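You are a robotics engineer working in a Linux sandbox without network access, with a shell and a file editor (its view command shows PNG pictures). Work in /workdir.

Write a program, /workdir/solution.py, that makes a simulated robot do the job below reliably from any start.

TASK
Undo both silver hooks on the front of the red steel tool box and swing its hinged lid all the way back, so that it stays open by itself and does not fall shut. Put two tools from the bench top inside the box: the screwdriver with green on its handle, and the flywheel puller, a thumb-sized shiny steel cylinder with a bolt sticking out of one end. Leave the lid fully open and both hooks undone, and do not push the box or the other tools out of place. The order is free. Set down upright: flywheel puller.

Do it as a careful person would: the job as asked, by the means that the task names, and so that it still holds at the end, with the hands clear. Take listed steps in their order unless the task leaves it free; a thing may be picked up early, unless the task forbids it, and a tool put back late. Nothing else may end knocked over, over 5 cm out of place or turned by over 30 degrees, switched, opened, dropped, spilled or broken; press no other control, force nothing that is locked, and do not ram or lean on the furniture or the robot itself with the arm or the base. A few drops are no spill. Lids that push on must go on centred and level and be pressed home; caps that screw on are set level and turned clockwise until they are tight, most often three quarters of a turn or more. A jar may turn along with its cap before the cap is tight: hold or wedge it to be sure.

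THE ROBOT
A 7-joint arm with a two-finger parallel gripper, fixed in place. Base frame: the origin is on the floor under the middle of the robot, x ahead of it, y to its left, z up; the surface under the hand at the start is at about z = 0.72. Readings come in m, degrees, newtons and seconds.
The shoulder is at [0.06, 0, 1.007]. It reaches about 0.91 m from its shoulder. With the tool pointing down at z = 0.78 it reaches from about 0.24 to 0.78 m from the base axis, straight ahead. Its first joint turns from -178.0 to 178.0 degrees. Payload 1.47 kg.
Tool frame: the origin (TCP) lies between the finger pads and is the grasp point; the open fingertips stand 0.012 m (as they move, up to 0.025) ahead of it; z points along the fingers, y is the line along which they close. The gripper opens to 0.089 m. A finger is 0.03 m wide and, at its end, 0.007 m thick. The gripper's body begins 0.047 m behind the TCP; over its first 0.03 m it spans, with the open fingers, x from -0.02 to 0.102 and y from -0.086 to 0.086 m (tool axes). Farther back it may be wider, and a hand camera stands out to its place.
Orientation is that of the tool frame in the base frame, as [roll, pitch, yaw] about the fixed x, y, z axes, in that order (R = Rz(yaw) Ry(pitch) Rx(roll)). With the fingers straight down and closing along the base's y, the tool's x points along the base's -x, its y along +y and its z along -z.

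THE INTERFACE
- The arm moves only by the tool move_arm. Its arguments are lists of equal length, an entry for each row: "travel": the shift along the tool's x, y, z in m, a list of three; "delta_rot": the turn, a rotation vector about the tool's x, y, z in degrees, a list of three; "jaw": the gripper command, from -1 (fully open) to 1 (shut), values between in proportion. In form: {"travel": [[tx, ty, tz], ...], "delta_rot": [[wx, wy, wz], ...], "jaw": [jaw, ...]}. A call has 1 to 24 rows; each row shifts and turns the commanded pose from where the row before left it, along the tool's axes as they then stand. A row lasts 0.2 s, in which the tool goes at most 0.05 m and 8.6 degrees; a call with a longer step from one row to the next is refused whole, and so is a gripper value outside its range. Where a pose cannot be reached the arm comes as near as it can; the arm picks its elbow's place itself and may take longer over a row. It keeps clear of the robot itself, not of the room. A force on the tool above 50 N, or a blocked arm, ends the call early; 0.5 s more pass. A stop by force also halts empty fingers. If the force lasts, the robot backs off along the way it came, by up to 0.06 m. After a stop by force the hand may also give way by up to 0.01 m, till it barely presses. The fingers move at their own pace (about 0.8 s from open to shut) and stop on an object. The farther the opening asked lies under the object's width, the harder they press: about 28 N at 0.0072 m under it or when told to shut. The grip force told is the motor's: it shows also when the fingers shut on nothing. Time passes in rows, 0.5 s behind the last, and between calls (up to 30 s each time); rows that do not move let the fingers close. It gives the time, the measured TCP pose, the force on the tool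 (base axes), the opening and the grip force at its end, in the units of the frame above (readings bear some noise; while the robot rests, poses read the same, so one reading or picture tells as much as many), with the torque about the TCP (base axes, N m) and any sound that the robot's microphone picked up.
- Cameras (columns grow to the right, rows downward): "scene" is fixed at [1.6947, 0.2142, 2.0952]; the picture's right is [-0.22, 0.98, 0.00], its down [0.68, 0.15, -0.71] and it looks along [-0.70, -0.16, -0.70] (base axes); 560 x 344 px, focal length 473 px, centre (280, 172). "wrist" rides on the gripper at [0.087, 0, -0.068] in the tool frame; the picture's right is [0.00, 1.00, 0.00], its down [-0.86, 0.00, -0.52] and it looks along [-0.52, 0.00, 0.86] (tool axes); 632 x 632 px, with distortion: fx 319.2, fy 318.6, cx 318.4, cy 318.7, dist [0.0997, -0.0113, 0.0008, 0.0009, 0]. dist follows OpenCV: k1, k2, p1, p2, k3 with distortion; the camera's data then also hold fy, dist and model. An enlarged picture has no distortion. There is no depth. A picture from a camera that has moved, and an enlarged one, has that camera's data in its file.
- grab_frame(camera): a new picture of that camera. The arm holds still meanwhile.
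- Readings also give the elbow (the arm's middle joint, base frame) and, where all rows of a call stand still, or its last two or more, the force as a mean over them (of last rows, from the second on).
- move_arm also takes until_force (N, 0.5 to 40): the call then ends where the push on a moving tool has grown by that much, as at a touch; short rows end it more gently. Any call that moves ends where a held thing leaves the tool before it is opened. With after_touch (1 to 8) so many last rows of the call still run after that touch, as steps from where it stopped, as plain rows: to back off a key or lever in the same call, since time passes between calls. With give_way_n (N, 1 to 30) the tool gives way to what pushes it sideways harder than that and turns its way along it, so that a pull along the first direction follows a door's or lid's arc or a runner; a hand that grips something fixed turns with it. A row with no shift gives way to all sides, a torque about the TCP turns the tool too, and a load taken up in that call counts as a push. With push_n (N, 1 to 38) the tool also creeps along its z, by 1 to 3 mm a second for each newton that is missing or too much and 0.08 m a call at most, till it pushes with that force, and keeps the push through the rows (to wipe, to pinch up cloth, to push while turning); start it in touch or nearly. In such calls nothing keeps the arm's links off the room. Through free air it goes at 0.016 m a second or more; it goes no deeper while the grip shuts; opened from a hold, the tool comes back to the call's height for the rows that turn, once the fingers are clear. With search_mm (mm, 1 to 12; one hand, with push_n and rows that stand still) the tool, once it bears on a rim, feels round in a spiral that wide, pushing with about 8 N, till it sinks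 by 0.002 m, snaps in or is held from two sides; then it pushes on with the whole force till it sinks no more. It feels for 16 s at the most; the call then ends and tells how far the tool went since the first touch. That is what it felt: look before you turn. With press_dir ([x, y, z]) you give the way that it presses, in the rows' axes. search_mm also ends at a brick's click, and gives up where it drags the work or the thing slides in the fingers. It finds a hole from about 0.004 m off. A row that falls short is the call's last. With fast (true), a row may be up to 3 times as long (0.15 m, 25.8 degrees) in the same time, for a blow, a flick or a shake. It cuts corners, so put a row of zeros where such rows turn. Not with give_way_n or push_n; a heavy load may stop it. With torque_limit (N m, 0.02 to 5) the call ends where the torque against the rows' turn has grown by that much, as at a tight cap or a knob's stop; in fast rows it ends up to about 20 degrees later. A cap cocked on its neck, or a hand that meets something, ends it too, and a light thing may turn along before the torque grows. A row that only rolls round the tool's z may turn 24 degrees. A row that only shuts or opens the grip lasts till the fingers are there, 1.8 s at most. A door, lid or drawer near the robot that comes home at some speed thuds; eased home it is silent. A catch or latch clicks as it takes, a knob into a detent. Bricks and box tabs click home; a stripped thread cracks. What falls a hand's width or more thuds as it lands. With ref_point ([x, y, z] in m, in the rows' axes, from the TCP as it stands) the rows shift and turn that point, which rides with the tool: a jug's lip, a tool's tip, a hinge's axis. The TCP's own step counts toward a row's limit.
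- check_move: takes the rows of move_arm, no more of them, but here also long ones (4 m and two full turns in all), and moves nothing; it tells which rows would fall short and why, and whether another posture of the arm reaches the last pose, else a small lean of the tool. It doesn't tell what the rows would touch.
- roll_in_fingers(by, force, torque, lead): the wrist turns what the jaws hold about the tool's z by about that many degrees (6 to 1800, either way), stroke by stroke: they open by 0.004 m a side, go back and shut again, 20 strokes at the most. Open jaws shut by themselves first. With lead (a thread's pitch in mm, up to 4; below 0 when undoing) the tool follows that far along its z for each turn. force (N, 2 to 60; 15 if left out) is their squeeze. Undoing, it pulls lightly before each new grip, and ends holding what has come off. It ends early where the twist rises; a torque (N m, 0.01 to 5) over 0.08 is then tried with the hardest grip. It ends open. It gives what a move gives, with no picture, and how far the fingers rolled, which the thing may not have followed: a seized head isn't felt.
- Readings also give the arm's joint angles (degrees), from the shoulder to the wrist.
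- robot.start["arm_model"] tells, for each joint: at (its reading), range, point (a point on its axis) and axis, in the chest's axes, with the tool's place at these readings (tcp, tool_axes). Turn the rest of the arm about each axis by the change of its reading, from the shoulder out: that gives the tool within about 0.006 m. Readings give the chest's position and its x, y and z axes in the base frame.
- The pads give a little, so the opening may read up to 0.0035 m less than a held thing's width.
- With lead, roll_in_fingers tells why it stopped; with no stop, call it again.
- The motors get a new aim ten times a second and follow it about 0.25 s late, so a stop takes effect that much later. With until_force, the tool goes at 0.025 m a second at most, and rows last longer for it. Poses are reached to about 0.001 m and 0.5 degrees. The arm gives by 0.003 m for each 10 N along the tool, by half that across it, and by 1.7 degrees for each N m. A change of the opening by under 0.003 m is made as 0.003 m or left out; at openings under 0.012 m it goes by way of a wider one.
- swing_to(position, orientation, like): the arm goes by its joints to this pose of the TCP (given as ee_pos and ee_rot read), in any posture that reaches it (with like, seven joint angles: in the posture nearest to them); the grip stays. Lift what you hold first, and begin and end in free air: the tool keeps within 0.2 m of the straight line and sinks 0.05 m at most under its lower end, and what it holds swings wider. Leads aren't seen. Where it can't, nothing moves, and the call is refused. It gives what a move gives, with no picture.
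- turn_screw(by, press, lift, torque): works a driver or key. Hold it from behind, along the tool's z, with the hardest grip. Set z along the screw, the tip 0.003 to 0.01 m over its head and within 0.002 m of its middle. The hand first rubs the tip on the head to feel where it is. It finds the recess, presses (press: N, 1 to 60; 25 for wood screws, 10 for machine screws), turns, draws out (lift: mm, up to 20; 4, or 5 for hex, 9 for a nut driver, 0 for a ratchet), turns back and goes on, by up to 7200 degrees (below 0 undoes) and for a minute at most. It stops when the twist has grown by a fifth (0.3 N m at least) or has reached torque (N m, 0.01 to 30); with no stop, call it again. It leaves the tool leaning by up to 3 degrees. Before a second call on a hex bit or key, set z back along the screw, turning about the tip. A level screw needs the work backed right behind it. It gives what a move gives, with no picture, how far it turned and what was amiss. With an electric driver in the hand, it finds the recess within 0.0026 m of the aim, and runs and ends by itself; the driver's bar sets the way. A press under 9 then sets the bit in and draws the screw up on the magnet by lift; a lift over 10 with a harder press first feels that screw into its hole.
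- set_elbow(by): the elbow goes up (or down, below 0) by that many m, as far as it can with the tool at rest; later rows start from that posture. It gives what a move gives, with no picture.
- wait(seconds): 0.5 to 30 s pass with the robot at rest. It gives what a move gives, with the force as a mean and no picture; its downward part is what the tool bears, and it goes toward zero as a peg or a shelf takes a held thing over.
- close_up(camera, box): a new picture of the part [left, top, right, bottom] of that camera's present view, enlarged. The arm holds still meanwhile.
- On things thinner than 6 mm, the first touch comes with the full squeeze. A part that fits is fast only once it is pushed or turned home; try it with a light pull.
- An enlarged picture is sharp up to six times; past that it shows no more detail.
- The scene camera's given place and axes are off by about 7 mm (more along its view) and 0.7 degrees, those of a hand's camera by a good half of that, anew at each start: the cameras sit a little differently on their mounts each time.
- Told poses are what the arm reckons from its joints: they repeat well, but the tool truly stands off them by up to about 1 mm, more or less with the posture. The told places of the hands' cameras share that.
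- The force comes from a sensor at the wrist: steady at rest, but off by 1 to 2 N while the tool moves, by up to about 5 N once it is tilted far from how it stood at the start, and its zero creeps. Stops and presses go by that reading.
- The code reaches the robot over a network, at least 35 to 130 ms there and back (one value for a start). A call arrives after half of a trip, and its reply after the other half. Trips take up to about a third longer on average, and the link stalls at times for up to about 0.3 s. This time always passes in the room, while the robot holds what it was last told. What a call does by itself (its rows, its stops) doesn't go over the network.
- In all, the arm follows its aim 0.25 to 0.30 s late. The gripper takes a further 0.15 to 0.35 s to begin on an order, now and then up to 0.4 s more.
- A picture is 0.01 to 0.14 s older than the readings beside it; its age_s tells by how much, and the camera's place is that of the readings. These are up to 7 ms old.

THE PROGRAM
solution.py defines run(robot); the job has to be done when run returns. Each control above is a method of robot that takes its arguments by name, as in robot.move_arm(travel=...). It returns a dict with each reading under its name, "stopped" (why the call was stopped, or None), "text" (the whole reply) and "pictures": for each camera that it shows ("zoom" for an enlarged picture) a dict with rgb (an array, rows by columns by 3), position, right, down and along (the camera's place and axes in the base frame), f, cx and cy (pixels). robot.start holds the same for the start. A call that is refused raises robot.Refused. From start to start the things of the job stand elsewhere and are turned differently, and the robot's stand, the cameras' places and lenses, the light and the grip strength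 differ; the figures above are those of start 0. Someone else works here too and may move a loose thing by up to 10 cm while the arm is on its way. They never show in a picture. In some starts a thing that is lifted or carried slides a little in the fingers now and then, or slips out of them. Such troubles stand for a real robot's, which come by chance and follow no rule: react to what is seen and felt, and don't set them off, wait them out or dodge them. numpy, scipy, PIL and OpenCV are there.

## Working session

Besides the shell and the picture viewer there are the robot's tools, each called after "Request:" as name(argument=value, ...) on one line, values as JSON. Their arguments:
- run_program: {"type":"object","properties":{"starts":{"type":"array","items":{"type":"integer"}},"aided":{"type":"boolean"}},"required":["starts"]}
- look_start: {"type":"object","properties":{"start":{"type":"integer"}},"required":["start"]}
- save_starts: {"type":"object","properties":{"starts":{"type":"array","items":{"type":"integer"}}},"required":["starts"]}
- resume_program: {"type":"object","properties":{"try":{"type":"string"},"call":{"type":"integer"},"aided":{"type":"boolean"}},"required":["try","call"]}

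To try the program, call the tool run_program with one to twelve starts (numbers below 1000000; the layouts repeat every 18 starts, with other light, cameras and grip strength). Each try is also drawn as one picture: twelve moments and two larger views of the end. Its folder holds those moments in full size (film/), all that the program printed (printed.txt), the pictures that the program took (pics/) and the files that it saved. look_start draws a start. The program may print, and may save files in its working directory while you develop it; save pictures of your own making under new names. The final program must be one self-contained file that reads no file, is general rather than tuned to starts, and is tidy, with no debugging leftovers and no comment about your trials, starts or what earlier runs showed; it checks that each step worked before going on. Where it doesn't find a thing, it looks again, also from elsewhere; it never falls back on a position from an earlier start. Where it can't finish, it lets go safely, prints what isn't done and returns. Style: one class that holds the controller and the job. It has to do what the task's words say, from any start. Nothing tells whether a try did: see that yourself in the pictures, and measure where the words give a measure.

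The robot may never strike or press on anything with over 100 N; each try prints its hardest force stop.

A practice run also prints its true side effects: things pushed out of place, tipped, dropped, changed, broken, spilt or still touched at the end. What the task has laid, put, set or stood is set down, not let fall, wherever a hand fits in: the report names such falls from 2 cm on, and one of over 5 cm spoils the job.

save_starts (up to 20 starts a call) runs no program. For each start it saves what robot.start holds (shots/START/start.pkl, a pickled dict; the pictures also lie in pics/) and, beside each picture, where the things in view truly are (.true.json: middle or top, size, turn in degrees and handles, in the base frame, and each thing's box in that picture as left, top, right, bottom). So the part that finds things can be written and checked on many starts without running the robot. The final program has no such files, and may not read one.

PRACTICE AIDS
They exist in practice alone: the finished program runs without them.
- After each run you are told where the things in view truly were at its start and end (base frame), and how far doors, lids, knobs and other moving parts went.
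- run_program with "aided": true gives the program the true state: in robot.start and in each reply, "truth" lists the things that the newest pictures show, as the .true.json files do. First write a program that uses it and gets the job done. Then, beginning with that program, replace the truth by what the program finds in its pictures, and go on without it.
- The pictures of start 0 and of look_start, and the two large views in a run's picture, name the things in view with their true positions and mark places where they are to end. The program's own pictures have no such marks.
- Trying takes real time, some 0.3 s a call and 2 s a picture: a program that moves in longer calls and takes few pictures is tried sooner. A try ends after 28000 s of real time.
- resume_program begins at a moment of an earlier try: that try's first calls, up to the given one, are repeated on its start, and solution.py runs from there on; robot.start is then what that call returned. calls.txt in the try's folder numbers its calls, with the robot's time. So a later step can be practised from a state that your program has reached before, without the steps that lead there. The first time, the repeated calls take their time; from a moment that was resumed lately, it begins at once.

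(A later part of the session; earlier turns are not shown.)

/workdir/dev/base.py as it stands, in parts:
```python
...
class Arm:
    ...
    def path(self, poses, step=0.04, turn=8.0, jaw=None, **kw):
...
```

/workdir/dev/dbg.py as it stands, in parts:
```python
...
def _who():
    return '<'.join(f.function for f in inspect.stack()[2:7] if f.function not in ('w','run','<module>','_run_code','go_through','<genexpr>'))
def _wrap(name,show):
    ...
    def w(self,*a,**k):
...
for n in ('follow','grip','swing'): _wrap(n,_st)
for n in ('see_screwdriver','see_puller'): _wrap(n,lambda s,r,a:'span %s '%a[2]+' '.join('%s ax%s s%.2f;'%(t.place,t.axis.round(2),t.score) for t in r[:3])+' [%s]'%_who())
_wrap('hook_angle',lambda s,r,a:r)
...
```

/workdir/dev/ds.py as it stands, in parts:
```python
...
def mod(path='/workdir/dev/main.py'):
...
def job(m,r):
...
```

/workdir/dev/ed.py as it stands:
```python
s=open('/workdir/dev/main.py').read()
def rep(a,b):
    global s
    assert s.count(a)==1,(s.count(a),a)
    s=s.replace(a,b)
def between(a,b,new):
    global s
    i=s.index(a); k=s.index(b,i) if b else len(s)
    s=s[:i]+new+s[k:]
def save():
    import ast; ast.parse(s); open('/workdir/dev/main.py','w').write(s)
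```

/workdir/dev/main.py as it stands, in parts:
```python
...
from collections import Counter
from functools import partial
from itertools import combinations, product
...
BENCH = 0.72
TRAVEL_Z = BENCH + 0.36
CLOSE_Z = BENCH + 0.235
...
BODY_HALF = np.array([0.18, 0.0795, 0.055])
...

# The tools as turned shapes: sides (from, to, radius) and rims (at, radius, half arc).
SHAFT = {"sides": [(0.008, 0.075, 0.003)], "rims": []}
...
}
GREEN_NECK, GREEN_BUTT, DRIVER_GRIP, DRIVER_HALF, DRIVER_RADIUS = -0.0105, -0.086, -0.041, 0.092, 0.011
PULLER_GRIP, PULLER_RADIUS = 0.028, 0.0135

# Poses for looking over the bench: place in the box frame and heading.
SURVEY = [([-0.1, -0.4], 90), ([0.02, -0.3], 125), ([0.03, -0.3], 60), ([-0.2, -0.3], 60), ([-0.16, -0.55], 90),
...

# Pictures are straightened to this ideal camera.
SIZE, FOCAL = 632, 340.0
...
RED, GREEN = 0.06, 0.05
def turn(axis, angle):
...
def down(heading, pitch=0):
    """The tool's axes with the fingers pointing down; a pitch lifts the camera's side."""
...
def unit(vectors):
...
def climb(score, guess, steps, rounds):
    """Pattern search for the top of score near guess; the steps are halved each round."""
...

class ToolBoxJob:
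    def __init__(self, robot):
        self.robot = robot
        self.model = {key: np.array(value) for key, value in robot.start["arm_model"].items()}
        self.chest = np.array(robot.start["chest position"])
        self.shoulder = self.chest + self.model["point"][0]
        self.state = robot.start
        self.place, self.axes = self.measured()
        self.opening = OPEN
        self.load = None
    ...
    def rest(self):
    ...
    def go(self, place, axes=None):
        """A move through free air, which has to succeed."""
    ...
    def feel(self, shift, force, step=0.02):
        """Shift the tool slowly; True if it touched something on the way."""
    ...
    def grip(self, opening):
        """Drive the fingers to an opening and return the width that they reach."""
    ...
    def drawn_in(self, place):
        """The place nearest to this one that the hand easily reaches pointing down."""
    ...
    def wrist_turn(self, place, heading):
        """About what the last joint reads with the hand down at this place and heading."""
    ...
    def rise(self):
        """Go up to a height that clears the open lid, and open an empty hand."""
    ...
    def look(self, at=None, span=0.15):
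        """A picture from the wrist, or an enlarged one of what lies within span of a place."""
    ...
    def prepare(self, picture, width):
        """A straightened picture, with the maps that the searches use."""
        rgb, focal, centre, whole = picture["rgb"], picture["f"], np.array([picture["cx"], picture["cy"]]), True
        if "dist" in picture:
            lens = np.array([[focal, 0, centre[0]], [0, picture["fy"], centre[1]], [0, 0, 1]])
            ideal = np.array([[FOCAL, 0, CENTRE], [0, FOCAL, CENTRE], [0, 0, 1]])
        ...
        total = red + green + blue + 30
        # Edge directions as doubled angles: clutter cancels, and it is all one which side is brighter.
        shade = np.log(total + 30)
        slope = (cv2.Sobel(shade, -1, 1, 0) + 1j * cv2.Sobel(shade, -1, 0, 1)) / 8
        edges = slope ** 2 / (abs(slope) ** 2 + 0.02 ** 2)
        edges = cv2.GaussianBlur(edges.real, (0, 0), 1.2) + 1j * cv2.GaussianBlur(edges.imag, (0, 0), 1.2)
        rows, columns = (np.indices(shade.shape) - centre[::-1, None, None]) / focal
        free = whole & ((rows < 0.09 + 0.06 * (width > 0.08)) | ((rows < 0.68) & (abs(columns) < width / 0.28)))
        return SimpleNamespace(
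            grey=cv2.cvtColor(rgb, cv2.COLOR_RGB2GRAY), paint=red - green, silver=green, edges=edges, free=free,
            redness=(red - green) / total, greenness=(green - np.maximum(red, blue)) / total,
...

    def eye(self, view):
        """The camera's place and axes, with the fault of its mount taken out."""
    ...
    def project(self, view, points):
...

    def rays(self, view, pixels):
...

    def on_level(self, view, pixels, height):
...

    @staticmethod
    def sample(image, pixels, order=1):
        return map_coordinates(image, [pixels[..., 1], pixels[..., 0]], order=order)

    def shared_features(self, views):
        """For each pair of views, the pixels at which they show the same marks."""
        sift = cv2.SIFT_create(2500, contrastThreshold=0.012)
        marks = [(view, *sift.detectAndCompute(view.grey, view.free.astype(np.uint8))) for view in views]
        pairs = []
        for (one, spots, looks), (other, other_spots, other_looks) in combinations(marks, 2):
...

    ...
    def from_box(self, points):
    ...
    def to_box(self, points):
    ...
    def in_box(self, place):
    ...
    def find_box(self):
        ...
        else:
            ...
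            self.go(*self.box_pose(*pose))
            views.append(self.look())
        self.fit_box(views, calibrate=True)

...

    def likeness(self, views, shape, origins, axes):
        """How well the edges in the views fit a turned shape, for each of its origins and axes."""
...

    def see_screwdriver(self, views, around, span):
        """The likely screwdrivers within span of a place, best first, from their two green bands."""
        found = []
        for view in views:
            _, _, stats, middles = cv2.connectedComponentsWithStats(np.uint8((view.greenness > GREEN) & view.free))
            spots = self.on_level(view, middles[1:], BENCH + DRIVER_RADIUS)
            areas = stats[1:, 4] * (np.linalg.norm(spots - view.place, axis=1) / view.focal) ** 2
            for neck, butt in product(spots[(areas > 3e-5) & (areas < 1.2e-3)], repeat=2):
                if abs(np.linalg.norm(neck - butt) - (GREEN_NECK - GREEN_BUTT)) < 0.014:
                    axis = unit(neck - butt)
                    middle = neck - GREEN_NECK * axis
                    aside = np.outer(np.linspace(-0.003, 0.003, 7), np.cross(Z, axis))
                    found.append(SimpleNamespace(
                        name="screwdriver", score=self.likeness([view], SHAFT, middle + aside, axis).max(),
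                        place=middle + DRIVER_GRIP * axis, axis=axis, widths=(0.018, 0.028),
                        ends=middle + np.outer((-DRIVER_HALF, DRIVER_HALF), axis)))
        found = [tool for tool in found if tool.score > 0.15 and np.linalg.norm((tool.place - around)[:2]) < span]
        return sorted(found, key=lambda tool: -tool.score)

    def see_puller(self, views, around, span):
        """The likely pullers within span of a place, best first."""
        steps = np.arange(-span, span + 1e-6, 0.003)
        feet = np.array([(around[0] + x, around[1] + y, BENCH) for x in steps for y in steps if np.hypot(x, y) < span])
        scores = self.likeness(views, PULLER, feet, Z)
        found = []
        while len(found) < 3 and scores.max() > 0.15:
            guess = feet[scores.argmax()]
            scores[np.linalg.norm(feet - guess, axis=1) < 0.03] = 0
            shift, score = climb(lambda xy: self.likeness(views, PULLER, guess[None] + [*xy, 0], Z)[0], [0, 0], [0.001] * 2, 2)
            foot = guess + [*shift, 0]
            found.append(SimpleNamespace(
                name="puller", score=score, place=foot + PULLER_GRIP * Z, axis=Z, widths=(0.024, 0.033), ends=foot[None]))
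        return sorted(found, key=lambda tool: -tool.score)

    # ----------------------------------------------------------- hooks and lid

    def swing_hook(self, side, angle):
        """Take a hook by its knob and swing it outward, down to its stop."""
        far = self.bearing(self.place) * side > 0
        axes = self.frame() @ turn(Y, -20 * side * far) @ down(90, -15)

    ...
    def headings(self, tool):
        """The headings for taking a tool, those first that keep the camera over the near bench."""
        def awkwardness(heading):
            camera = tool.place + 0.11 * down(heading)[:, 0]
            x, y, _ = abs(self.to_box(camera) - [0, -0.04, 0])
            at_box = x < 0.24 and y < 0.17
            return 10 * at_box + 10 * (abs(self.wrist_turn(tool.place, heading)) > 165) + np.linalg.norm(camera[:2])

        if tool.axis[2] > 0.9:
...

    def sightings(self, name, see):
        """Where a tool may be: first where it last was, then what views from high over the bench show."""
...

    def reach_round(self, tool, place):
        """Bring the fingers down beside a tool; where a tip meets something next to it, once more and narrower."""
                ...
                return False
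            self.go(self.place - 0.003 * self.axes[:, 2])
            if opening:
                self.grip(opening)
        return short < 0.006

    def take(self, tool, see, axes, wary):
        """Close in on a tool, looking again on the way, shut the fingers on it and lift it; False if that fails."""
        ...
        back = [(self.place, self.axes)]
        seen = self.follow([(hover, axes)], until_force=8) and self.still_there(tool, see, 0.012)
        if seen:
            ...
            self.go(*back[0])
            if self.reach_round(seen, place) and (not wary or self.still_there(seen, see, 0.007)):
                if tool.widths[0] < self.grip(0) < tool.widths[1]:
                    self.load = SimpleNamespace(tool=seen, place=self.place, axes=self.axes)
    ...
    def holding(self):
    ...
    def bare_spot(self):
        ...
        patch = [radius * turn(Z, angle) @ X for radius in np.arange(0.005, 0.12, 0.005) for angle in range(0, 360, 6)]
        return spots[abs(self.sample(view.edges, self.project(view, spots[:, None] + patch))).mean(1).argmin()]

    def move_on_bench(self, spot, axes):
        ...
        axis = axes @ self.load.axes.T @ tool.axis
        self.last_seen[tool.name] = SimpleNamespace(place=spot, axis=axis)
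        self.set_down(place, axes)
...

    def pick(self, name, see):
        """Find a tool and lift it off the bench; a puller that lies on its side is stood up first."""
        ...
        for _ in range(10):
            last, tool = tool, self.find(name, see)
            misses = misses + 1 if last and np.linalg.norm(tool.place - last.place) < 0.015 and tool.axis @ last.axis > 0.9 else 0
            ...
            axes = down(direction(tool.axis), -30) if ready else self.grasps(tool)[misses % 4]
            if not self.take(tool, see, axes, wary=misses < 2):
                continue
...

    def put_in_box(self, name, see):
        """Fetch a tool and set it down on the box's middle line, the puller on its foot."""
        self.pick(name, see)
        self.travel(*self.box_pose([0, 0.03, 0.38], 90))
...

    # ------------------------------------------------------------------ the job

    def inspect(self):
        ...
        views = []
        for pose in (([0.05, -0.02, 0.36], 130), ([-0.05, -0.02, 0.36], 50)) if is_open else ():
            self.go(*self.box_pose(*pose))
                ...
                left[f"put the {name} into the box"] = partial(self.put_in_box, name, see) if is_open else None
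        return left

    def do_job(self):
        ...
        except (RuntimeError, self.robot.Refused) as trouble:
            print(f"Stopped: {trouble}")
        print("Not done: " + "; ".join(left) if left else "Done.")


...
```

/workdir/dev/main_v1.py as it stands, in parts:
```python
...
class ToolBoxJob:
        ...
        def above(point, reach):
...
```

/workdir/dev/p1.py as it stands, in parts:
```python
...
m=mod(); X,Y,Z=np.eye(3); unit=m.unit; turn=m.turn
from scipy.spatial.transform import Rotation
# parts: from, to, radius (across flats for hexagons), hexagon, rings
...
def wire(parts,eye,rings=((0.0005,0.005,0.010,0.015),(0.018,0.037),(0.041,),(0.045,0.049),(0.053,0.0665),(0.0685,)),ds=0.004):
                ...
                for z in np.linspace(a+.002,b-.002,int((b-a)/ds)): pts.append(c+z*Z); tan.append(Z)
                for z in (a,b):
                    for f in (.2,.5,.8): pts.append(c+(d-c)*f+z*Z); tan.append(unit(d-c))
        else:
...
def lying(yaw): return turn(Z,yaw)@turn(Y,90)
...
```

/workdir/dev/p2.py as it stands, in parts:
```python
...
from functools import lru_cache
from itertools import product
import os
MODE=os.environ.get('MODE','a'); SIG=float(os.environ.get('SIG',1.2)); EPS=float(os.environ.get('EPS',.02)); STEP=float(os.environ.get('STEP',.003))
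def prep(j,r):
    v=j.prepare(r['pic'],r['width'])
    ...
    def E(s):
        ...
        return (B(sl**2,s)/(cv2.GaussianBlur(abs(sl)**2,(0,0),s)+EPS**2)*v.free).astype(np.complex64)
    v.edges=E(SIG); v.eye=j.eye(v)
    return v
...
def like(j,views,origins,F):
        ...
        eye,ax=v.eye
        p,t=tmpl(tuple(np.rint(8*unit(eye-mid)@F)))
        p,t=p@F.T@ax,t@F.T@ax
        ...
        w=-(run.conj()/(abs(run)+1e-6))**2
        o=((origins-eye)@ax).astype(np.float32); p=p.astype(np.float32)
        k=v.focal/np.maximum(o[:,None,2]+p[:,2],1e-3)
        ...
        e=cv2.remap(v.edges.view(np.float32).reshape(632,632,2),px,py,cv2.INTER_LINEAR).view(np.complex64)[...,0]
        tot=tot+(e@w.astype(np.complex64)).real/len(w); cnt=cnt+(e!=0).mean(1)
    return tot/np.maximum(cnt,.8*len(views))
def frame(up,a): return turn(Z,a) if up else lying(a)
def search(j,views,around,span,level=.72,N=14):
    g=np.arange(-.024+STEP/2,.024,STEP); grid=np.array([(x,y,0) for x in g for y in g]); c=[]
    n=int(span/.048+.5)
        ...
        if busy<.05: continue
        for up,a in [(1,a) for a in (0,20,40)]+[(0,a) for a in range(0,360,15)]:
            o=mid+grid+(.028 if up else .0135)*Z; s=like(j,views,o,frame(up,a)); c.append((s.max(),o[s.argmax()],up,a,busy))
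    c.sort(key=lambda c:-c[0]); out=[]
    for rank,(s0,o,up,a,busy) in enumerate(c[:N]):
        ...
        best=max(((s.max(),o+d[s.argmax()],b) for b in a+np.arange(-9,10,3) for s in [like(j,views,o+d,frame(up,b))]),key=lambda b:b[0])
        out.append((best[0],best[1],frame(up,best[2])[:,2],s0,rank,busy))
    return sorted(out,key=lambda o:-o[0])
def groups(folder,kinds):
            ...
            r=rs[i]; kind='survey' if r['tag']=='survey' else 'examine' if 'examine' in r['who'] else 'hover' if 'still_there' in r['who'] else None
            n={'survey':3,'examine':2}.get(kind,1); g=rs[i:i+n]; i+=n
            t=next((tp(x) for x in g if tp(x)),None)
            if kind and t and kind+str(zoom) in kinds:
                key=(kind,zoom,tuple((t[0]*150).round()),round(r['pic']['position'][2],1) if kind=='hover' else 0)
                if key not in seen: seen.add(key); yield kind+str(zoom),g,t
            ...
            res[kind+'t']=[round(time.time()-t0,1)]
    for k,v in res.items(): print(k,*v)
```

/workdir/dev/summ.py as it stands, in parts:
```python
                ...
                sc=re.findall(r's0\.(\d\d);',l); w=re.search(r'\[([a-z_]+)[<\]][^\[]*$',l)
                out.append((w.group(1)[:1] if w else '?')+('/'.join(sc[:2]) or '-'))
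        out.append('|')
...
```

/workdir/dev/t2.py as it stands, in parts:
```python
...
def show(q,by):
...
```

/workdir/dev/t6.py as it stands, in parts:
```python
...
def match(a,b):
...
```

```bash
cd /workdir && python3 - <<'EOF'
s=open('dev/p2.py').read()
s=s.replace("v.edges=E(SIG); v.eye=j.eye(v)","v.E=E; v.eye=j.eye(v)")
s=s.replace("        o=((origins-eye)@ax)","        w=w-ZM*w.mean()\n        o=((origins-eye)@ax)")
s=s.replace("def prep(","ZM=float(os.environ.get('ZM',1)); CS=float(os.environ.get('CS',.0012)); FS=float(os.environ.get('FS',.0006)); DA=int(os.environ.get('DA',15)); NN=int(os.environ.get('NN',20))\ndef prep(")
s=s.replace("    g=np.arange(-.024+STEP/2","    N=NN\n    for v in views: v.k=v.focal/np.linalg.norm(v.place-around); v.edges=v.E(CS*v.k)\n    g=np.arange(-.024+STEP/2")
s=s.replace("    c.sort(key","    for v in views: v.edges=v.E(FS*v.k)\n    c.sort(key")
s=s.replace("range(0,360,15)","range(0,360,DA)")
s=s.replace("unit(eye-mid)@F)))","unit(eye-mid)@F)+[.01,0,0]))")
s=s.replace("    for k,v in res.items(): print(k,*v)","""    for k,v in res.items():
        if os.environ.get('V') or k[-1]=='t': print(k,*v,end='; '); continue
        a=np.array([[0 if x=='-' else int(x) for x in re.match(r'.([-\\d]+)/([-\\d]+)/([-\\d]+)',e).groups()] for e in v])
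        print('\\n',k,'true',sorted(a[:,0].tolist()),'near',a[:,1].max(),'far',a[:,2].max(),'wins %d/%d'%((a[:,0]>a[:,1:].max(1)).sum(),len(a)),end=' ')
    print()""")
open('dev/p2.py','w').write(s)
EOF
export OMP_NUM_THREADS=1 OPENBLAS_NUM_THREADS=1 MODE=b
r(){ echo "== $*"; env $* python3 dev/p2.py examine1,hover1,survey1 012_start5 013_start5 013_start12; }
( r CS=.0008 > /tmp/a.txt; r CS=.0012 >> /tmp/a.txt ) & ( r CS=.0016 > /tmp/b.txt; r CS=.0012 ZM=0 >> /tmp/b.txt); wait; cat /tmp/a.txt /tmp/b.txt
```

```text
== CS=.0008

 examine1 true [32, 33, 33, 34, 37, 38, 39, 40, 52, 53, 54, 54, 56, 58, 62, 62, 65] near 25 far 27 wins 17/17 examine1t 1.0; 
 hover1 true [38, 42, 42, 46, 47, 49, 51, 54, 55, 56, 56, 56, 57, 58, 58, 58, 58, 59, 59, 59, 60, 60, 61, 63] near 36 far 35 wins 24/24 hover1t 0.1; 
 survey1 true [29, 32, 33, 35, 53] near 18 far 22 wins 5/5 survey1t 4.4; 
== CS=.0012

 examine1 true [32, 33, 34, 37, 37, 38, 39, 40, 52, 53, 54, 54, 56, 58, 62, 62, 65] near 25 far 27 wins 17/17 examine1t 0.9; 
 hover1 true [38, 42, 42, 46, 47, 49, 51, 54, 55, 56, 56, 56, 57, 58, 58, 58, 59, 59, 59, 59, 60, 60, 61, 63] near 36 far 35 wins 24/24 hover1t 0.1; 
 survey1 true [29, 32, 33, 35, 53] near 18 far 22 wins 5/5 survey1t 4.0; 
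== CS=.0016

 examine1 true [32, 33, 34, 37, 37, 38, 39, 40, 52, 53, 54, 54, 56, 58, 62, 62, 65] near 24 far 27 wins 17/17 examine1t 1.0; 
 hover1 true [38, 42, 42, 46, 47, 49, 51, 53, 55, 55, 56, 56, 57, 58, 58, 58, 59, 59, 59, 59, 60, 60, 61, 63] near 35 far 35 wins 24/24 hover1t 0.1; 
 survey1 true [29, 32, 33, 35, 53] near 18 far 22 wins 5/5 survey1t 3.9; 
== CS=.0012 ZM=0

 examine1 true [31, 32, 33, 37, 39, 39, 39, 41, 52, 53, 54, 56, 61, 63, 64, 64, 66] near 29 far 35 wins 15/17 examine1t 1.0; 
 hover1 true [42, 43, 43, 46, 46, 51, 53, 55, 57, 58, 59, 60, 60, 60, 60, 60, 60, 61, 61, 61, 62, 62, 62, 63] near 37 far 35 wins 24/24 hover1t 0.1; 
 survey1 true [28, 34, 35, 35, 56] near 18 far 26 wins 5/5 survey1t 3.8; 
```

```bash
cd /workdir && python3 - <<'EOF'
s=open('dev/p1.py').read()
s=s.replace("""                for z in (a,b):
""","""                for f,g in product((.35,.65),(.3,.5,.7) if r>.01 else (.5,)): pts.append(c+(d-c)*f+(a+(b-a)*g)*Z); tan.append(0*Z)
                for z in (a,b):
""").replace("from scipy.spatial","from itertools import product\nfrom scipy.spatial")
open('dev/p1.py','w').write(s)
s=open('dev/p2.py').read()
s=s.replace("        w=w-ZM*w.mean()\n","        bl=abs(run)==0; w[~bl]-=ZM*w[~bl].mean()\n")
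s=s.replace(".real/len(w);",".real/(~bl).sum()-BL*(abs(e[:,bl]).mean(1) if bl.any() else .3);")
s=s.replace("def prep(","BL=float(os.environ.get('BL',0))\ndef prep(")
s=s.replace("'wins %d/%d'","'mean %.0f %.0f'%(a[:,0].mean(),a[:,2].mean()),'wins %d/%d'")
open('dev/p2.py','w').write(s)
EOF
export OMP_NUM_THREADS=1 OPENBLAS_NUM_THREADS=1 MODE=b
r(){ echo "== $*"; env $* python3 dev/p2.py ${K:-examine1,hover1,survey1} 012_start5 013_start5 013_start12; }
( r BL=.2 > /tmp/a.txt; r FS=.0004 >> /tmp/a.txt;  r EPS=.01 >> /tmp/a.txt ) & ( r EPS=.04 > /tmp/b.txt; K=examine0,hover0,survey0 r BL=0 >> /tmp/b.txt); wait; cat /tmp/a.txt /tmp/b.txt
```

```text
== BL=.2

 examine1 true [24, 25, 25, 30, 33, 34, 34, 35, 46, 46, 48, 49, 49, 50, 51, 51, 51] near 23 far 19 mean 40 15 wins 17/17 examine1t 1.1; 
 hover1 true [32, 35, 39, 40, 41, 45, 47, 49, 50, 51, 51, 52, 52, 53, 53, 53, 53, 53, 54, 55, 55, 55, 56, 61] near 32 far 31 mean 49 22 wins 24/24 hover1t 0.2; 
 survey1 true [24, 24, 25, 26, 44] near 7 far 12 mean 29 11 wins 5/5 survey1t 4.5; 
== FS=.0004

 examine1 true [33, 33, 34, 35, 37, 38, 39, 41, 52, 54, 54, 55, 56, 58, 61, 62, 65] near 25 far 27 mean 47 21 wins 17/17 examine1t 1.1; 
 hover1 true [36, 40, 41, 45, 46, 47, 51, 52, 55, 55, 55, 55, 56, 57, 58, 58, 58, 58, 59, 59, 60, 61, 62, 66] near 34 far 35 mean 54 24 wins 24/24 hover1t 0.2; 
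 survey1 true [29, 32, 33, 35, 53] near 17 far 22 mean 36 19 wins 5/5 survey1t 4.4; 
== EPS=.01

 examine1 true [33, 34, 35, 40, 41, 41, 42, 43, 56, 56, 58, 58, 59, 60, 64, 64, 68] near 26 far 29 mean 50 24 wins 17/17 examine1t 1.3; 
 hover1 true [42, 45, 46, 50, 50, 54, 56, 60, 61, 61, 61, 62, 62, 62, 63, 63, 63, 64, 64, 64, 64, 65, 66, 69] near 41 far 38 mean 59 29 wins 24/24 hover1t 0.2; 
 survey1 true [32, 34, 35, 36, 55] near 21 far 25 mean 38 24 wins 5/5 survey1t 5.0; 
== EPS=.04

 examine1 true [28, 28, 29, 30, 30, 31, 34, 34, 42, 45, 45, 47, 49, 51, 55, 56, 59] near 22 far 24 mean 41 18 wins 17/17 examine1t 0.9; 
 hover1 true [30, 34, 35, 38, 39, 40, 41, 42, 43, 46, 46, 46, 46, 47, 47, 48, 48, 48, 49, 49, 50, 51, 51, 52] near 29 far 32 mean 44 21 wins 24/24 hover1t 0.1; 
 survey1 true [25, 28, 28, 30, 48] near 15 far 19 mean 32 18 wins 5/5 survey1t 3.1; 
== BL=0

 examine0 true [0, 0, 0, 20, 22, 25, 27, 28, 28, 35, 37, 41, 43, 44, 50, 52, 57] near 33 far 28 mean 30 23 wins 11/17 examine0t 1.1; 
 hover0 true [31, 31, 33, 34, 35, 37, 41, 43, 45, 45, 46, 46, 46, 46, 47, 48, 49, 50, 50, 51, 51, 51, 54, 55] near 42 far 35 mean 44 24 wins 22/24 hover0t 0.1; 
 survey0 true [0, 0, 0, 22, 38] near 20 far 29 mean 12 27 wins 1/5 survey0t 7.7; 
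```

```bash
cd /workdir && sed -i "s/g=rs\[i:i+n\]; i+=n/n=1 if os.environ.get('ONE') else n; g=rs[i:i+n]; i+=n/; s/if kind=='hover' else 0)/if kind=='hover' else tuple(np.round(r['pic']['position'],1)) if os.environ.get('ONE') else 0)/" dev/p2.py
export OMP_NUM_THREADS=1 OPENBLAS_NUM_THREADS=1 MODE=b
r(){ echo "== $*"; env $* python3 dev/p2.py ${K:-examine1,hover1,survey1} 012_start5 013_start5 013_start12; }
( K=examine1,survey1 r BL=.2 ONE=1 EPS=.015 > /tmp/a.txt;  r BL=.3 EPS=.015 >> /tmp/a.txt ) & ( r BL=.2 EPS=.015 STEP=.004 DA=20 CS=.0015 > /tmp/b.txt; K=examine1,hover1 r BL=.2 EPS=.015 V=1 >> /tmp/b.txt); wait; cat /tmp/a.txt /tmp/b.txt
```

```text
== BL=.2 ONE=1 EPS=.015

 examine1 true [19, 20, 21, 26, 28, 29, 29, 29, 31, 33, 34, 34, 35, 35, 37, 38, 39, 40, 40, 46, 47, 47, 47, 47, 47, 48, 48, 48, 48, 49, 50, 50, 51, 51, 52, 54] near 22 far 28 mean 40 18 wins 33/36 examine1t 0.6; 
 survey1 true [0, 0, 0, 0, 0, 24, 25, 25, 28, 28, 32, 38, 46, 51] near 19 far 24 mean 21 20 wins 9/14 survey1t 1.5; 
== BL=.3 EPS=.015

 examine1 true [0, 0, 19, 20, 29, 32, 32, 33, 41, 42, 43, 44, 44, 46, 47, 49, 51] near 21 far 14 mean 34 12 wins 15/17 examine1t 1.2; 
 hover1 true [31, 32, 37, 38, 43, 44, 47, 47, 49, 50, 50, 51, 52, 52, 52, 52, 53, 53, 53, 53, 54, 54, 56, 62] near 30 far 31 mean 49 20 wins 24/24 hover1t 0.2; 
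 survey1 true [20, 20, 22, 22, 40] near 2 far 10 mean 25 9 wins 5/5 survey1t 4.8; 
== BL=.2 EPS=.015 STEP=.004 DA=20 CS=.0015

 examine1 true [19, 21, 24, 30, 33, 33, 34, 36, 47, 47, 47, 48, 49, 49, 50, 51, 52] near 23 far 19 mean 39 14 wins 17/17 examine1t 0.6; 
 hover1 true [34, 36, 38, 41, 41, 43, 44, 46, 48, 50, 53, 53, 53, 53, 54, 54, 54, 55, 55, 55, 56, 56, 59, 60] near 32 far 28 mean 50 21 wins 24/24 hover1t 0.1; 
 survey1 true [0, 21, 24, 28, 44] near 8 far 12 mean 23 11 wins 4/5 survey1t 2.6; 
== BL=.2 EPS=.015 V=1
examine1 U49/-/18(r1 b39) L35/16/12(r0 b41) U46/-/17(r1 b34) L35/13/12(r0 b42) L52/23/14(r0 b40) U52/-/13(r0 b37) L49/18/16(r0 b37) L50/21/13(r0 b39) U50/8/13(r0 b37) U50/1/11(r0 b34) U46/-/13(r0 b39) L29/-/15(r7 b42) L23/-/16(r1 b51) L36/15/16(r0 b45) L33/10/16(r0 b50) L24/11/15(r0 b49) L25/11/16(r0 b46); examine1t 1.2; hover1 U53/19/14(r0 b28) U56/18/28(r0 b36) L58/21/26(r0 b35) U50/-/20(r0 b33) U56/-/20(r0 b31) L61/25/25(r0 b45) L56/29/28(r0 b40) L55/30/19(r0 b34) U56/-/23(r0 b32) U54/-/33(r0 b42) L50/22/21(r0 b30) L55/21/25(r0 b35) L52/31/19(r0 b33) U55/22/23(r1 b26) U43/13/11(r0 b25) U57/-/22(r0 b31) U53/-/21(r0 b29) U51/6/20(r0 b35) L46/21/26(r0 b50) L40/24/27(r0 b62) L54/15/26(r0 b43) L33/19/20(r0 b47) L41/31/26(r0 b46) L36/17/27(r0 b45); hover1t 0.2; 
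```

```bash
cd /workdir && python3 - <<'EOF'
s=open('dev/p2.py').read()
s=s.replace("        out.append((best[0]","""        if os.environ.get('IND'):
            o2=best[1]; ss=[like(j,[v],o2+d*float(os.environ['IND']),frame(up,best[2])) for v in views]
            best=(np.mean([s.max() for s in ss]),o2+np.mean([d[s.argmax()] for s in ss],0)*float(os.environ['IND']),best[2])
        out.append((best[0]""")
open('dev/p2.py','w').write(s)
EOF
export OMP_NUM_THREADS=1 OPENBLAS_NUM_THREADS=1 MODE=b
r(){ echo "== $*"; env $* python3 dev/p2.py ${K:-examine1,survey1} 012_start5 013_start5 013_start12; }
( r BL=.2 EPS=.015 IND=.7 > /tmp/a.txt;  r BL=.2 EPS=.015 IND=.7 FS=.0004 >> /tmp/a.txt ) & ( r BL=.2 EPS=.015 FS=.0008 > /tmp/b.txt;  r BL=.2 EPS=.015  >> /tmp/b.txt); wait; cat /tmp/a.txt /tmp/b.txt
```

```text
== BL=.2 EPS=.015 IND=.7

 examine1 true [24, 25, 25, 32, 34, 35, 36, 36, 47, 48, 49, 50, 51, 52, 53, 53, 53] near 23 far 18 mean 41 15 wins 17/17 examine1t 1.3; 
 survey1 true [24, 25, 28, 28, 45] near 10 far 14 mean 30 12 wins 5/5 survey1t 5.6; 
== BL=.2 EPS=.015 IND=.7 FS=.0004

 examine1 true [27, 27, 28, 29, 35, 37, 37, 38, 48, 50, 51, 53, 54, 54, 55, 55, 57] near 25 far 18 mean 43 15 wins 17/17 examine1t 1.2; 
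 survey1 true [24, 26, 28, 29, 47] near 9 far 13 mean 31 12 wins 5/5 survey1t 5.5; 
== BL=.2 EPS=.015 FS=.0008

 examine1 true [21, 21, 22, 29, 31, 32, 33, 33, 44, 44, 45, 46, 46, 47, 48, 48, 49] near 21 far 18 mean 38 14 wins 17/17 examine1t 1.3; 
 survey1 true [22, 23, 24, 25, 42] near 9 far 13 mean 27 12 wins 5/5 survey1t 5.5; 
== BL=.2 EPS=.015

 examine1 true [24, 24, 25, 29, 33, 34, 35, 36, 46, 47, 49, 50, 50, 51, 51, 52, 53] near 23 far 18 mean 41 14 wins 17/17 examine1t 1.2; 
 survey1 true [24, 24, 25, 27, 44] near 8 far 12 mean 29 11 wins 5/5 survey1t 5.1; 
```

```bash
cd /workdir && cp dev/main.py dev/main_v2.py && python3 - <<'EOF'
exec(open('/workdir/dev/ed.py').read())
rep("from functools import partial","from functools import cache, partial")
between("# The tools as turned shapes","GREEN_NECK, GREEN_BUTT",'''# The puller from its foot up: start, end, radius and kind of each part. A nut's radius is to its flats.
PULLER = [(0, 0.018, 0.013, "thread"), (0.018, 0.037, 0.0135, "nut"), (0.037, 0.041, 0.012, "plain"),
          (0.041, 0.053, 0.0065, "thread"), (0.053, 0.0665, 0.0085, "nut"), (0.0665, 0.0685, 0.0075, "plain")]
''')
rep('''class ToolBoxJob:
''','''@cache
def puller_marks(eye):
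    """The puller's edges that show from a direction, as points and tangents; a point on a bare flat has none."""
    eye, marks = unit(np.array(eye) + 0.01), []
    for start, end, radius, kind in PULLER:
        heights = np.linspace(start + 0.002, end - 0.002, int((end - start) / 0.004))
        if kind == "nut":
            half = radius / np.sqrt(3)
            flat = [([radius, half, z], Z) for z in heights] + [([radius, 0, z], 0 * Z) for z in heights[1:-1]]
            flat += [([radius, part * half, z], Y) for part in (-0.6, 0, 0.6) for z in (start, end)]
            marks += [np.array(flat) @ turn(Z, angle).T for angle in range(0, 360, 60)]
        else:
            rings = np.array([([radius, 0, z], Y) for z in (heights if kind == "thread" else [end])])
            marks += [rings @ turn(Z, angle).T for angle in np.arange(0, 360, 0.23 / radius)]
            marks += [[(side * radius * unit(np.cross(Z, eye)) + z * Z, Z)] for z in heights for side in (-1, 1)]
    points, tangents = np.concatenate(marks).transpose(1, 0, 2)
    rays = points[:, None] + np.arange(0.002, 0.05, 0.002)[:, None] * eye
    to_flats = np.max([abs(rays @ turn(Z, angle)[0]) for angle in (0, 60, 120)], axis=0)
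    shown = np.ones(len(points), bool)
    for start, end, radius, kind in PULLER:
        out = to_flats if kind == "nut" else np.linalg.norm(rays[..., :2], axis=-1)
        shown &= ~((start < rays[..., 2]) & (rays[..., 2] < end) & (out < radius - 0.0002)).any(1)
    return points[shown] - PULLER_GRIP * Z, tangents[shown]


class ToolBoxJob:
''')
between("        # Edge directions as doubled angles","        rows, columns","        shade = np.log(total + 30)\n")
rep("silver=green, edges=edges, free=free,","silver=green, free=free,\n            slope=(cv2.Sobel(shade, -1, 1, 0) + 1j * cv2.Sobel(shade, -1, 0, 1)) / 8,")
rep('''    def shared_features(''','''    @staticmethod
    def edges(view, place, blur):
        """Edge directions as doubled angles, so that it is all one which side is brighter; blur is in m at a place."""
        sigma = blur * view.focal / np.linalg.norm(view.place - place)
        square = view.slope ** 2
        real, imaginary, strength = (cv2.GaussianBlur(part, (0, 0), sigma) for part in (square.real, square.imag, abs(square)))
        return np.complex64(-(real + 1j * imaginary) / (strength + 0.015 ** 2) * view.free)

    def shared_features(''')
between("    def likeness(","    # ----------------------------------------------------------- hooks",'''    def see_screwdriver(self, views, around, span):
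        """The likely screwdrivers within span of a place, best first: two green bands in line with a shaft."""
        found = []
        for view in views:
            _, _, stats, middles = cv2.connectedComponentsWithStats(np.uint8((view.greenness > GREEN) & view.free))
            spots = self.on_level(view, middles[1:], BENCH + DRIVER_RADIUS)
            areas = stats[1:, 4] * (np.linalg.norm(spots - view.place, axis=1) / view.focal) ** 2
            for neck, butt in product(spots[(areas > 3e-5) & (areas < 1.2e-3)], repeat=2):
                if abs(np.linalg.norm(neck - butt) - (GREEN_NECK - GREEN_BUTT)) < 0.014:
                    axis = unit(neck - butt)
                    middle = neck - GREEN_NECK * axis
                    shaft = self.project(view, middle + np.outer(np.linspace(0.012, 0.07, 20), axis))
                    run = unit(shaft[-1] - shaft[0]) @ [1, -1j]
                    score = (self.sample(self.edges(view, middle, 0.003), shaft) * run ** 2).real.mean()
                    found.append(SimpleNamespace(
                        name="screwdriver", score=score, place=middle + DRIVER_GRIP * axis, axis=axis,
                        widths=(0.018, 0.028), ends=middle + np.outer((-DRIVER_HALF, DRIVER_HALF), axis)))
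        found = [tool for tool in found if tool.score > 0.2 and np.linalg.norm((tool.place - around)[:2]) < span]
        return sorted(found, key=lambda tool: -tool.score)

    def likeness(self, sights, places, frame):
        """How well the edges seen fit a puller with these axes, for some places of it that lie close together."""
        total, shown, middle = 0, 0, places.mean(0)
        for view, edges, eye, axes in sights:
            marks = puller_marks(tuple(np.rint(8 * unit(eye - middle) @ frame)))
            points, tangents = (part @ frame.T @ axes for part in marks)
            seen = np.float32((places - eye) @ axes)[:, None] + np.float32(points)
            run = (tangents - seen[0] * tangents[:, 2:] / seen[0, :, 2:]) @ [1, -1j, 0]
            bare = run == 0
            # With weights that sum to nothing, a bundle of bars is no likeness.
            weights = (run[~bare] / abs(run[~bare])) ** 2
            pixels = np.float32(view.centre) + view.focal * seen[..., :2] / np.maximum(seen[..., 2:], 1e-3)
            met = cv2.remap(edges[..., None].view(np.float32), pixels, None, cv2.INTER_LINEAR).view(np.complex64)[..., 0]
            total += (met[:, ~bare] @ (weights - weights.mean())).real / len(weights)
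            total -= 0.2 * abs(met[:, bare]).mean(1) if bare.any() else 0.06
            shown += (met != 0).mean(1)
        return total / np.maximum(shown, 0.8 * len(sights))

    def see_puller(self, views, around, span):
        """The likely pullers within span of a place, standing or lying, best first."""
        def frame(tilt, yaw, roll):
            return Rotation.from_euler("ZYZ", [yaw, tilt, roll], degrees=True).as_matrix()

        rough, sharp = ([(view, self.edges(view, around, blur), *self.eye(view)) for view in views] for blur in (0.0012, 0.0005))
        stances = [(PULLER_GRIP, 0, yaw) for yaw in (0, 20, 40)] + [(PULLER_RADIUS, 90, yaw) for yaw in range(0, 360, 15)]
        tile = np.array(list(product(np.arange(-7.5, 8) * 0.003, np.arange(-7.5, 8) * 0.003, [0])))
        guesses = []
        for x, y in product(np.arange(-5, 6) * 0.048, repeat=2):
            spots = tile + [around[0] + x, around[1] + y, BENCH]
            busy = [abs(self.sample(edges, self.project(view, spots + 0.015 * Z))).mean() for view, edges, _, _ in rough]
            if np.hypot(x, y) < span + 0.024 and np.mean(busy) > 0.12:
                for height, tilt, yaw in stances:
                    scores = self.likeness(rough, spots + height * Z, frame(tilt, yaw, 0))
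                    guesses.append((scores.max(), spots[scores.argmax()] + height * Z, tilt, yaw))
        found = []
        for _, place, tilt, yaw in sorted(guesses, key=lambda guess: -guess[0])[:16]:
            def fit(change):
                return self.likeness(sharp, place[None] + [*change[:2], 0], frame(tilt, yaw + change[2], change[3]))[0]

            change, score = climb(fit, np.zeros(4), [0.0012, 0.0012, 5, 16], 3)
            place, axis = place + [*change[:2], 0], frame(tilt, yaw + change[2], 0)[:, 2]
            found.append(SimpleNamespace(
                name="puller", score=score, place=place, axis=axis,
                widths=(0.024, 0.033), ends=place + np.outer((-PULLER_GRIP, PULLER[-1][1] - PULLER_GRIP), axis)))
        return sorted((tool for tool in found if tool.score > 0.1), key=lambda tool: -tool.score)

''')
rep("abs(self.sample(view.edges, self.project(view, spots[:, None] + patch))).mean(1).argmin()]","abs(self.sample(view.slope, self.project(view, spots[:, None] + patch))).mean(1).argmin()]")
save()
EOF
cat > dev/p3.py <<'EOF'
import sys,time,os; sys.path.insert(0,'/workdir/dev')
from ds import *
from p2 import groups
m=mod(); rng=np.random.default_rng(0); res={}
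for f in sys.argv[2:]:
    for kind,g,(foot,a) in groups(f,sys.argv[1].split(',')):
        j=job(m,g[0]); views=[j.prepare(r['pic'],r['width']) for r in g]; place=foot+.028*a; t0=time.time()
        out=j.see_puller(views,(place if kind[0]!='s' else j.from_box([.1,-.38,0]))+rng.uniform(-.01,.01,3),{'s':.2,'e':.12,'h':.02}[kind[0]])
        d=lambda o: np.linalg.norm(o.place-place)
        ok=[o for o in out if d(o)<.004 and o.axis@a>.97]; near=[o for o in out if d(o)<.03 and not(d(o)<.004 and o.axis@a>.97)]; far=[o for o in out if d(o)>=.03]
        res.setdefault(kind,[]).append('%s%s/%s/%s'%('U' if a[2]>.9 else 'L',*['%.0f'%(100*l[0].score) if l else '-' for l in (ok,near,far)]))
        res[kind+'t']=[round(time.time()-t0,1)]
for k,v in res.items(): print(k,*v)
EOF
export OMP_NUM_THREADS=1 OPENBLAS_NUM_THREADS=1
python3 dev/p3.py examine1,hover1,survey1 012_start5 013_start5 013_start12
```

```text
examine1 U52/-/18 L37/18/12 U51/-/15 L37/16/16 L56/27/19 U55/-/10 L56/24/16 L56/26/19 U53/-/- U52/-/11 U47/-/15 L42/19/15 L40/-/19 L40/21/18 L45/22/18 L44/-/18 L43/-/17
examine1t 1.7
hover1 U54/-/- U61/12/- L64/22/10 U54/12/10 U61/10/11 L69/27/14 L57/32/14 L58/36/- U58/-/- U60/10/- L52/27/15 L61/32/- L57/37/14 U57/-/- U45/16/- U58/13/- U55/10/10 U53/12/12 L63/36/- L66/26/- L58/32/25 L47/28/24 L57/30/17 L59/29/31
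hover1t 0.2
survey1 L30/11/15 L27/-/16 L32/-/11 U48/-/12 L31/14/12
survey1t 6.5
```

```bash
cd /workdir && python3 - <<'EOF'
exec(open('/workdir/dev/ed.py').read())
rep("from functools import cache","from contextlib import suppress\nfrom functools import cache")
between("# Poses for looking over the bench","# Pictures are straightened",'''# Places over which the hand looks the bench over, in the box frame.
SURVEY = [[0.03, -0.33, 0], [-0.16, -0.55, 0], [-0.18, -0.27, 0], [-0.15, 0.03, 0], [0.08, 0.1, 0], [-0.2, -0.75, 0]]

''')
rep('''    def see_screwdriver(self, views, around, span):
        """The likely screwdrivers within span of a place, best first: two green bands in line with a shaft."""''',
'''    def see_screwdriver(self, views):
        """The likely screwdrivers: two green bands in line with a shaft."""''')
rep('''        found = [tool for tool in found if tool.score > 0.2 and np.linalg.norm((tool.place - around)[:2]) < span]
        return sorted(found, key=lambda tool: -tool.score)
''','''        return found
''')
rep("standing or lying, best first.","standing or lying.")
rep('''        return sorted((tool for tool in found if tool.score > 0.1), key=lambda tool: -tool.score)
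''','''        return found

    def see(self, name, views, around, span, least):
        """The sightings of a tool near a place that score at least so much, best first."""
        found = self.see_puller(views, around, span) if name == "puller" else self.see_screwdriver(views)
        return sorted((tool for tool in found if tool.score > least), key=lambda tool: -tool.score)

    def look_for(self, name, around, span):
        """A picture for finding a tool near a place; the small puller takes an enlarged one."""
        return self.look(around, span + 0.03) if name == "puller" else self.look()
''')
between("    def sightings(","    def reach_round(",'''    def look_over(self, guess, height, span, least):
        """Look from two sides, with the hand at a height over the place where a tool may be."""
        heading, views = self.headings(guess)[0], []
        for side in (heading + 50 * np.sign(self.wrist_turn(guess.place, heading)), heading):
            place = self.drawn_in(np.append(guess.place[:2], height) + 0.015 * down(side)[:, 0])
            (self.shift_to if views else self.travel)(place, down(side))
            views.append(self.look_for(guess.name, guess.place, span))
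        return self.see(guess.name, views, guess.place, span, least)

    def sightings(self, name):
        """Where a tool may be: first where it last was, then what views from high over the bench show."""
        if name in self.last_seen:
            yield self.last_seen.pop(name)
        tried = []
        for spot in self.from_box(SURVEY):
            for tool in self.look_over(SimpleNamespace(name=name, place=spot, axis=Z), TRAVEL_Z, 0.2, 0.17):
                if all(np.linalg.norm(tool.place - place) > 0.03 for place in tried):
                    tried.append(tool.place)
                    yield tool

    def examine(self, guess):
        """Look as closely as the box and its lid allow; the tool that is there or near by, or None."""
        height = TRAVEL_Z if self.near_box(guess.place, 0.09) else CLOSE_Z
        return next(iter(self.look_over(guess, height, 0.11, 0.27)), None)

    def find(self, name):
        for guess in self.sightings(name):
            tool = self.examine(guess)
            if tool and np.linalg.norm(tool.place - guess.place) > 0.02:
                tool = self.examine(tool)
            if tool:
                self.last_seen[name] = tool
                return tool
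        raise RuntimeError(f"the {name} is not to be seen")

    def still_there(self, tool, within):
        """The tool as it is seen now, if it has stayed as it was; else None."""
        view = self.look_for(tool.name, tool.place, 0.02)
        seen = next(iter(self.see(tool.name, [view], tool.place, 0.02, 0.3)), None)
        if seen and seen.axis @ tool.axis > 0.97 and np.linalg.norm(seen.place - tool.place) < within:
            return seen

''')
rep('''    @staticmethod
    def blocks(''','''    def near_box(self, place, margin):
        """Whether a place lies within a margin of the box and its open lid, seen from above."""
        return (abs(self.to_box(place) + [0, 0.045, 0]) < BODY_HALF + [margin, margin + 0.045, np.inf]).all()

    @staticmethod
    def blocks(''')
rep('''            x, y, _ = abs(self.to_box(camera) - [0, -0.04, 0])
            at_box = x < 0.24 and y < 0.17
            return 10 * at_box + 10 * (abs(self.wrist_turn(tool.place, heading)) > 165) + np.linalg.norm(camera[:2])
''','''            cramped = abs(self.wrist_turn(tool.place, heading)) > 165
            return 10 * self.near_box(camera, 0.05) + 10 * cramped + np.linalg.norm(camera[:2])
''')
rep("        return short < 0.006\n",'''        return short < 0.01

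    def close_on(self, tool):
        """Shut the fingers; where they catch something low beside the tool, once more from higher up."""
        width = self.grip(0)
        if tool.widths[1] < width < tool.widths[1] + 0.012:
            self.grip(width + 0.006)
            self.go(self.place - 0.006 * self.axes[:, 2])
            width = self.grip(0)
        return tool.widths[0] < width < tool.widths[1]
''')
rep("self.go(self.place - 0.003 * self.axes[:, 2])","self.go(self.place - 0.002 * self.axes[:, 2])")
rep("if tool.widths[0] < self.grip(0) < tool.widths[1]:","if self.close_on(tool):")
rep("def take(self, tool, see, axes, wary)","def take(self, tool, axes, wary)")
rep("self.still_there(tool, see, 0.012)","self.still_there(tool, 0.012)")
rep("self.still_there(seen, see, 0.007)","self.still_there(seen, 0.007)")
rep("SimpleNamespace(place=spot, axis=axis)","SimpleNamespace(name=tool.name, place=spot, axis=axis)")
rep("def pick(self, name, see)","def pick(self, name)")
rep("self.find(name, see)","self.find(name)")
rep("self.take(tool, see, axes","self.take(tool, axes")
rep("def put_in_box(self, name, see)","def put_in_box(self, name)")
rep("self.pick(name, see)","self.pick(name)")
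between("            views.append(self.look())\n        for name, see in","        return left",'''            views.append(self.look(self.from_box([0, 0, 0]), 0.21))
        for name in ("screwdriver", "puller"):
            found = self.see(name, views, self.from_box([0, 0, 0]), 0.17, 0.22) if name in self.put and views else []
            found = [tool for tool in found if self.in_box(tool.place)]
            if found and (name == "screwdriver" or found[0].axis[2] > 0.9):
                self.inside[name] = found[0]
            else:
                self.inside.pop(name, None)
                left[f"put the {name} into the box"] = partial(self.put_in_box, name) if is_open else None
''')
rep("for pose in (([0.05, -0.02, 0.36], 130), ([-0.05, -0.02, 0.36], 50)) if is_open else ():","for pose in (([0.05, -0.02, 0.36], 130), ([-0.05, -0.02, 0.36], 50)) if is_open and self.put else ():")
rep('''            print(f"Stopped: {trouble}")
''','''            print(f"Stopped: {trouble}")
            self.let_go()
''')
rep('''    # ------------------------------------------------------------------ the job
''','''    def let_go(self):
        """Lower what is still held onto what lies under it, open the fingers and back off."""
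        with suppress(RuntimeError, self.robot.Refused):
            self.rest()
            if self.holding():
                self.feel((BENCH + 0.02 - self.place[2]) * Z, 4)
            self.load = None
            self.grip(self.state["width"] + 0.013)
            self.rise()

    # ------------------------------------------------------------------ the job
''')
save()
d=open('/workdir/dev/dbg.py').read()
d=d.replace("""for n in ('see_screwdriver','see_puller'): _wrap(n,lambda s,r,a:'span %s '%a[2]+' '.join('%s ax%s s%.2f;'%(t.place,t.axis.round(2),t.score) for t in r[:3])+' [%s]'%_who())""",
"""def _top(r):
    out=[]
    for t in sorted(r,key=lambda t:-t.score):
        if all(np.linalg.norm(t.place-o.place)>.03 for o in out): out.append(t)
    return out[:2]
for n in ('see_screwdriver','see_puller'): _wrap(n,lambda s,r,a:' '.join('%s ax%s s%.2f;'%(t.place,t.axis.round(2),t.score) for t in _top(r))+' [%s]'%_who())""")
d=d.replace("not in ('w','run'","not in ('w','see','look_over','look_for','look','run'").replace("stack()[2:7]","stack()[2:9]")
open('/workdir/dev/dbg.py','w').write(d)
d=open('/workdir/dev/summ.py').read()
d=d.replace("w.group(1)[:1]","w.group(1)[:2].replace('si','S').replace('ex','e').replace('st','h').replace('in','i')")
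open('/workdir/dev/summ.py','w').write(d)
EOF
cat dev/main.py dev/dbg.py > solution.py; python3 -c "import solution"; du -sh runs; df -h /workdir | tail -1
```

```text
1.8G	runs
/dev/vda        252G  3.6G   78G   5% /
```

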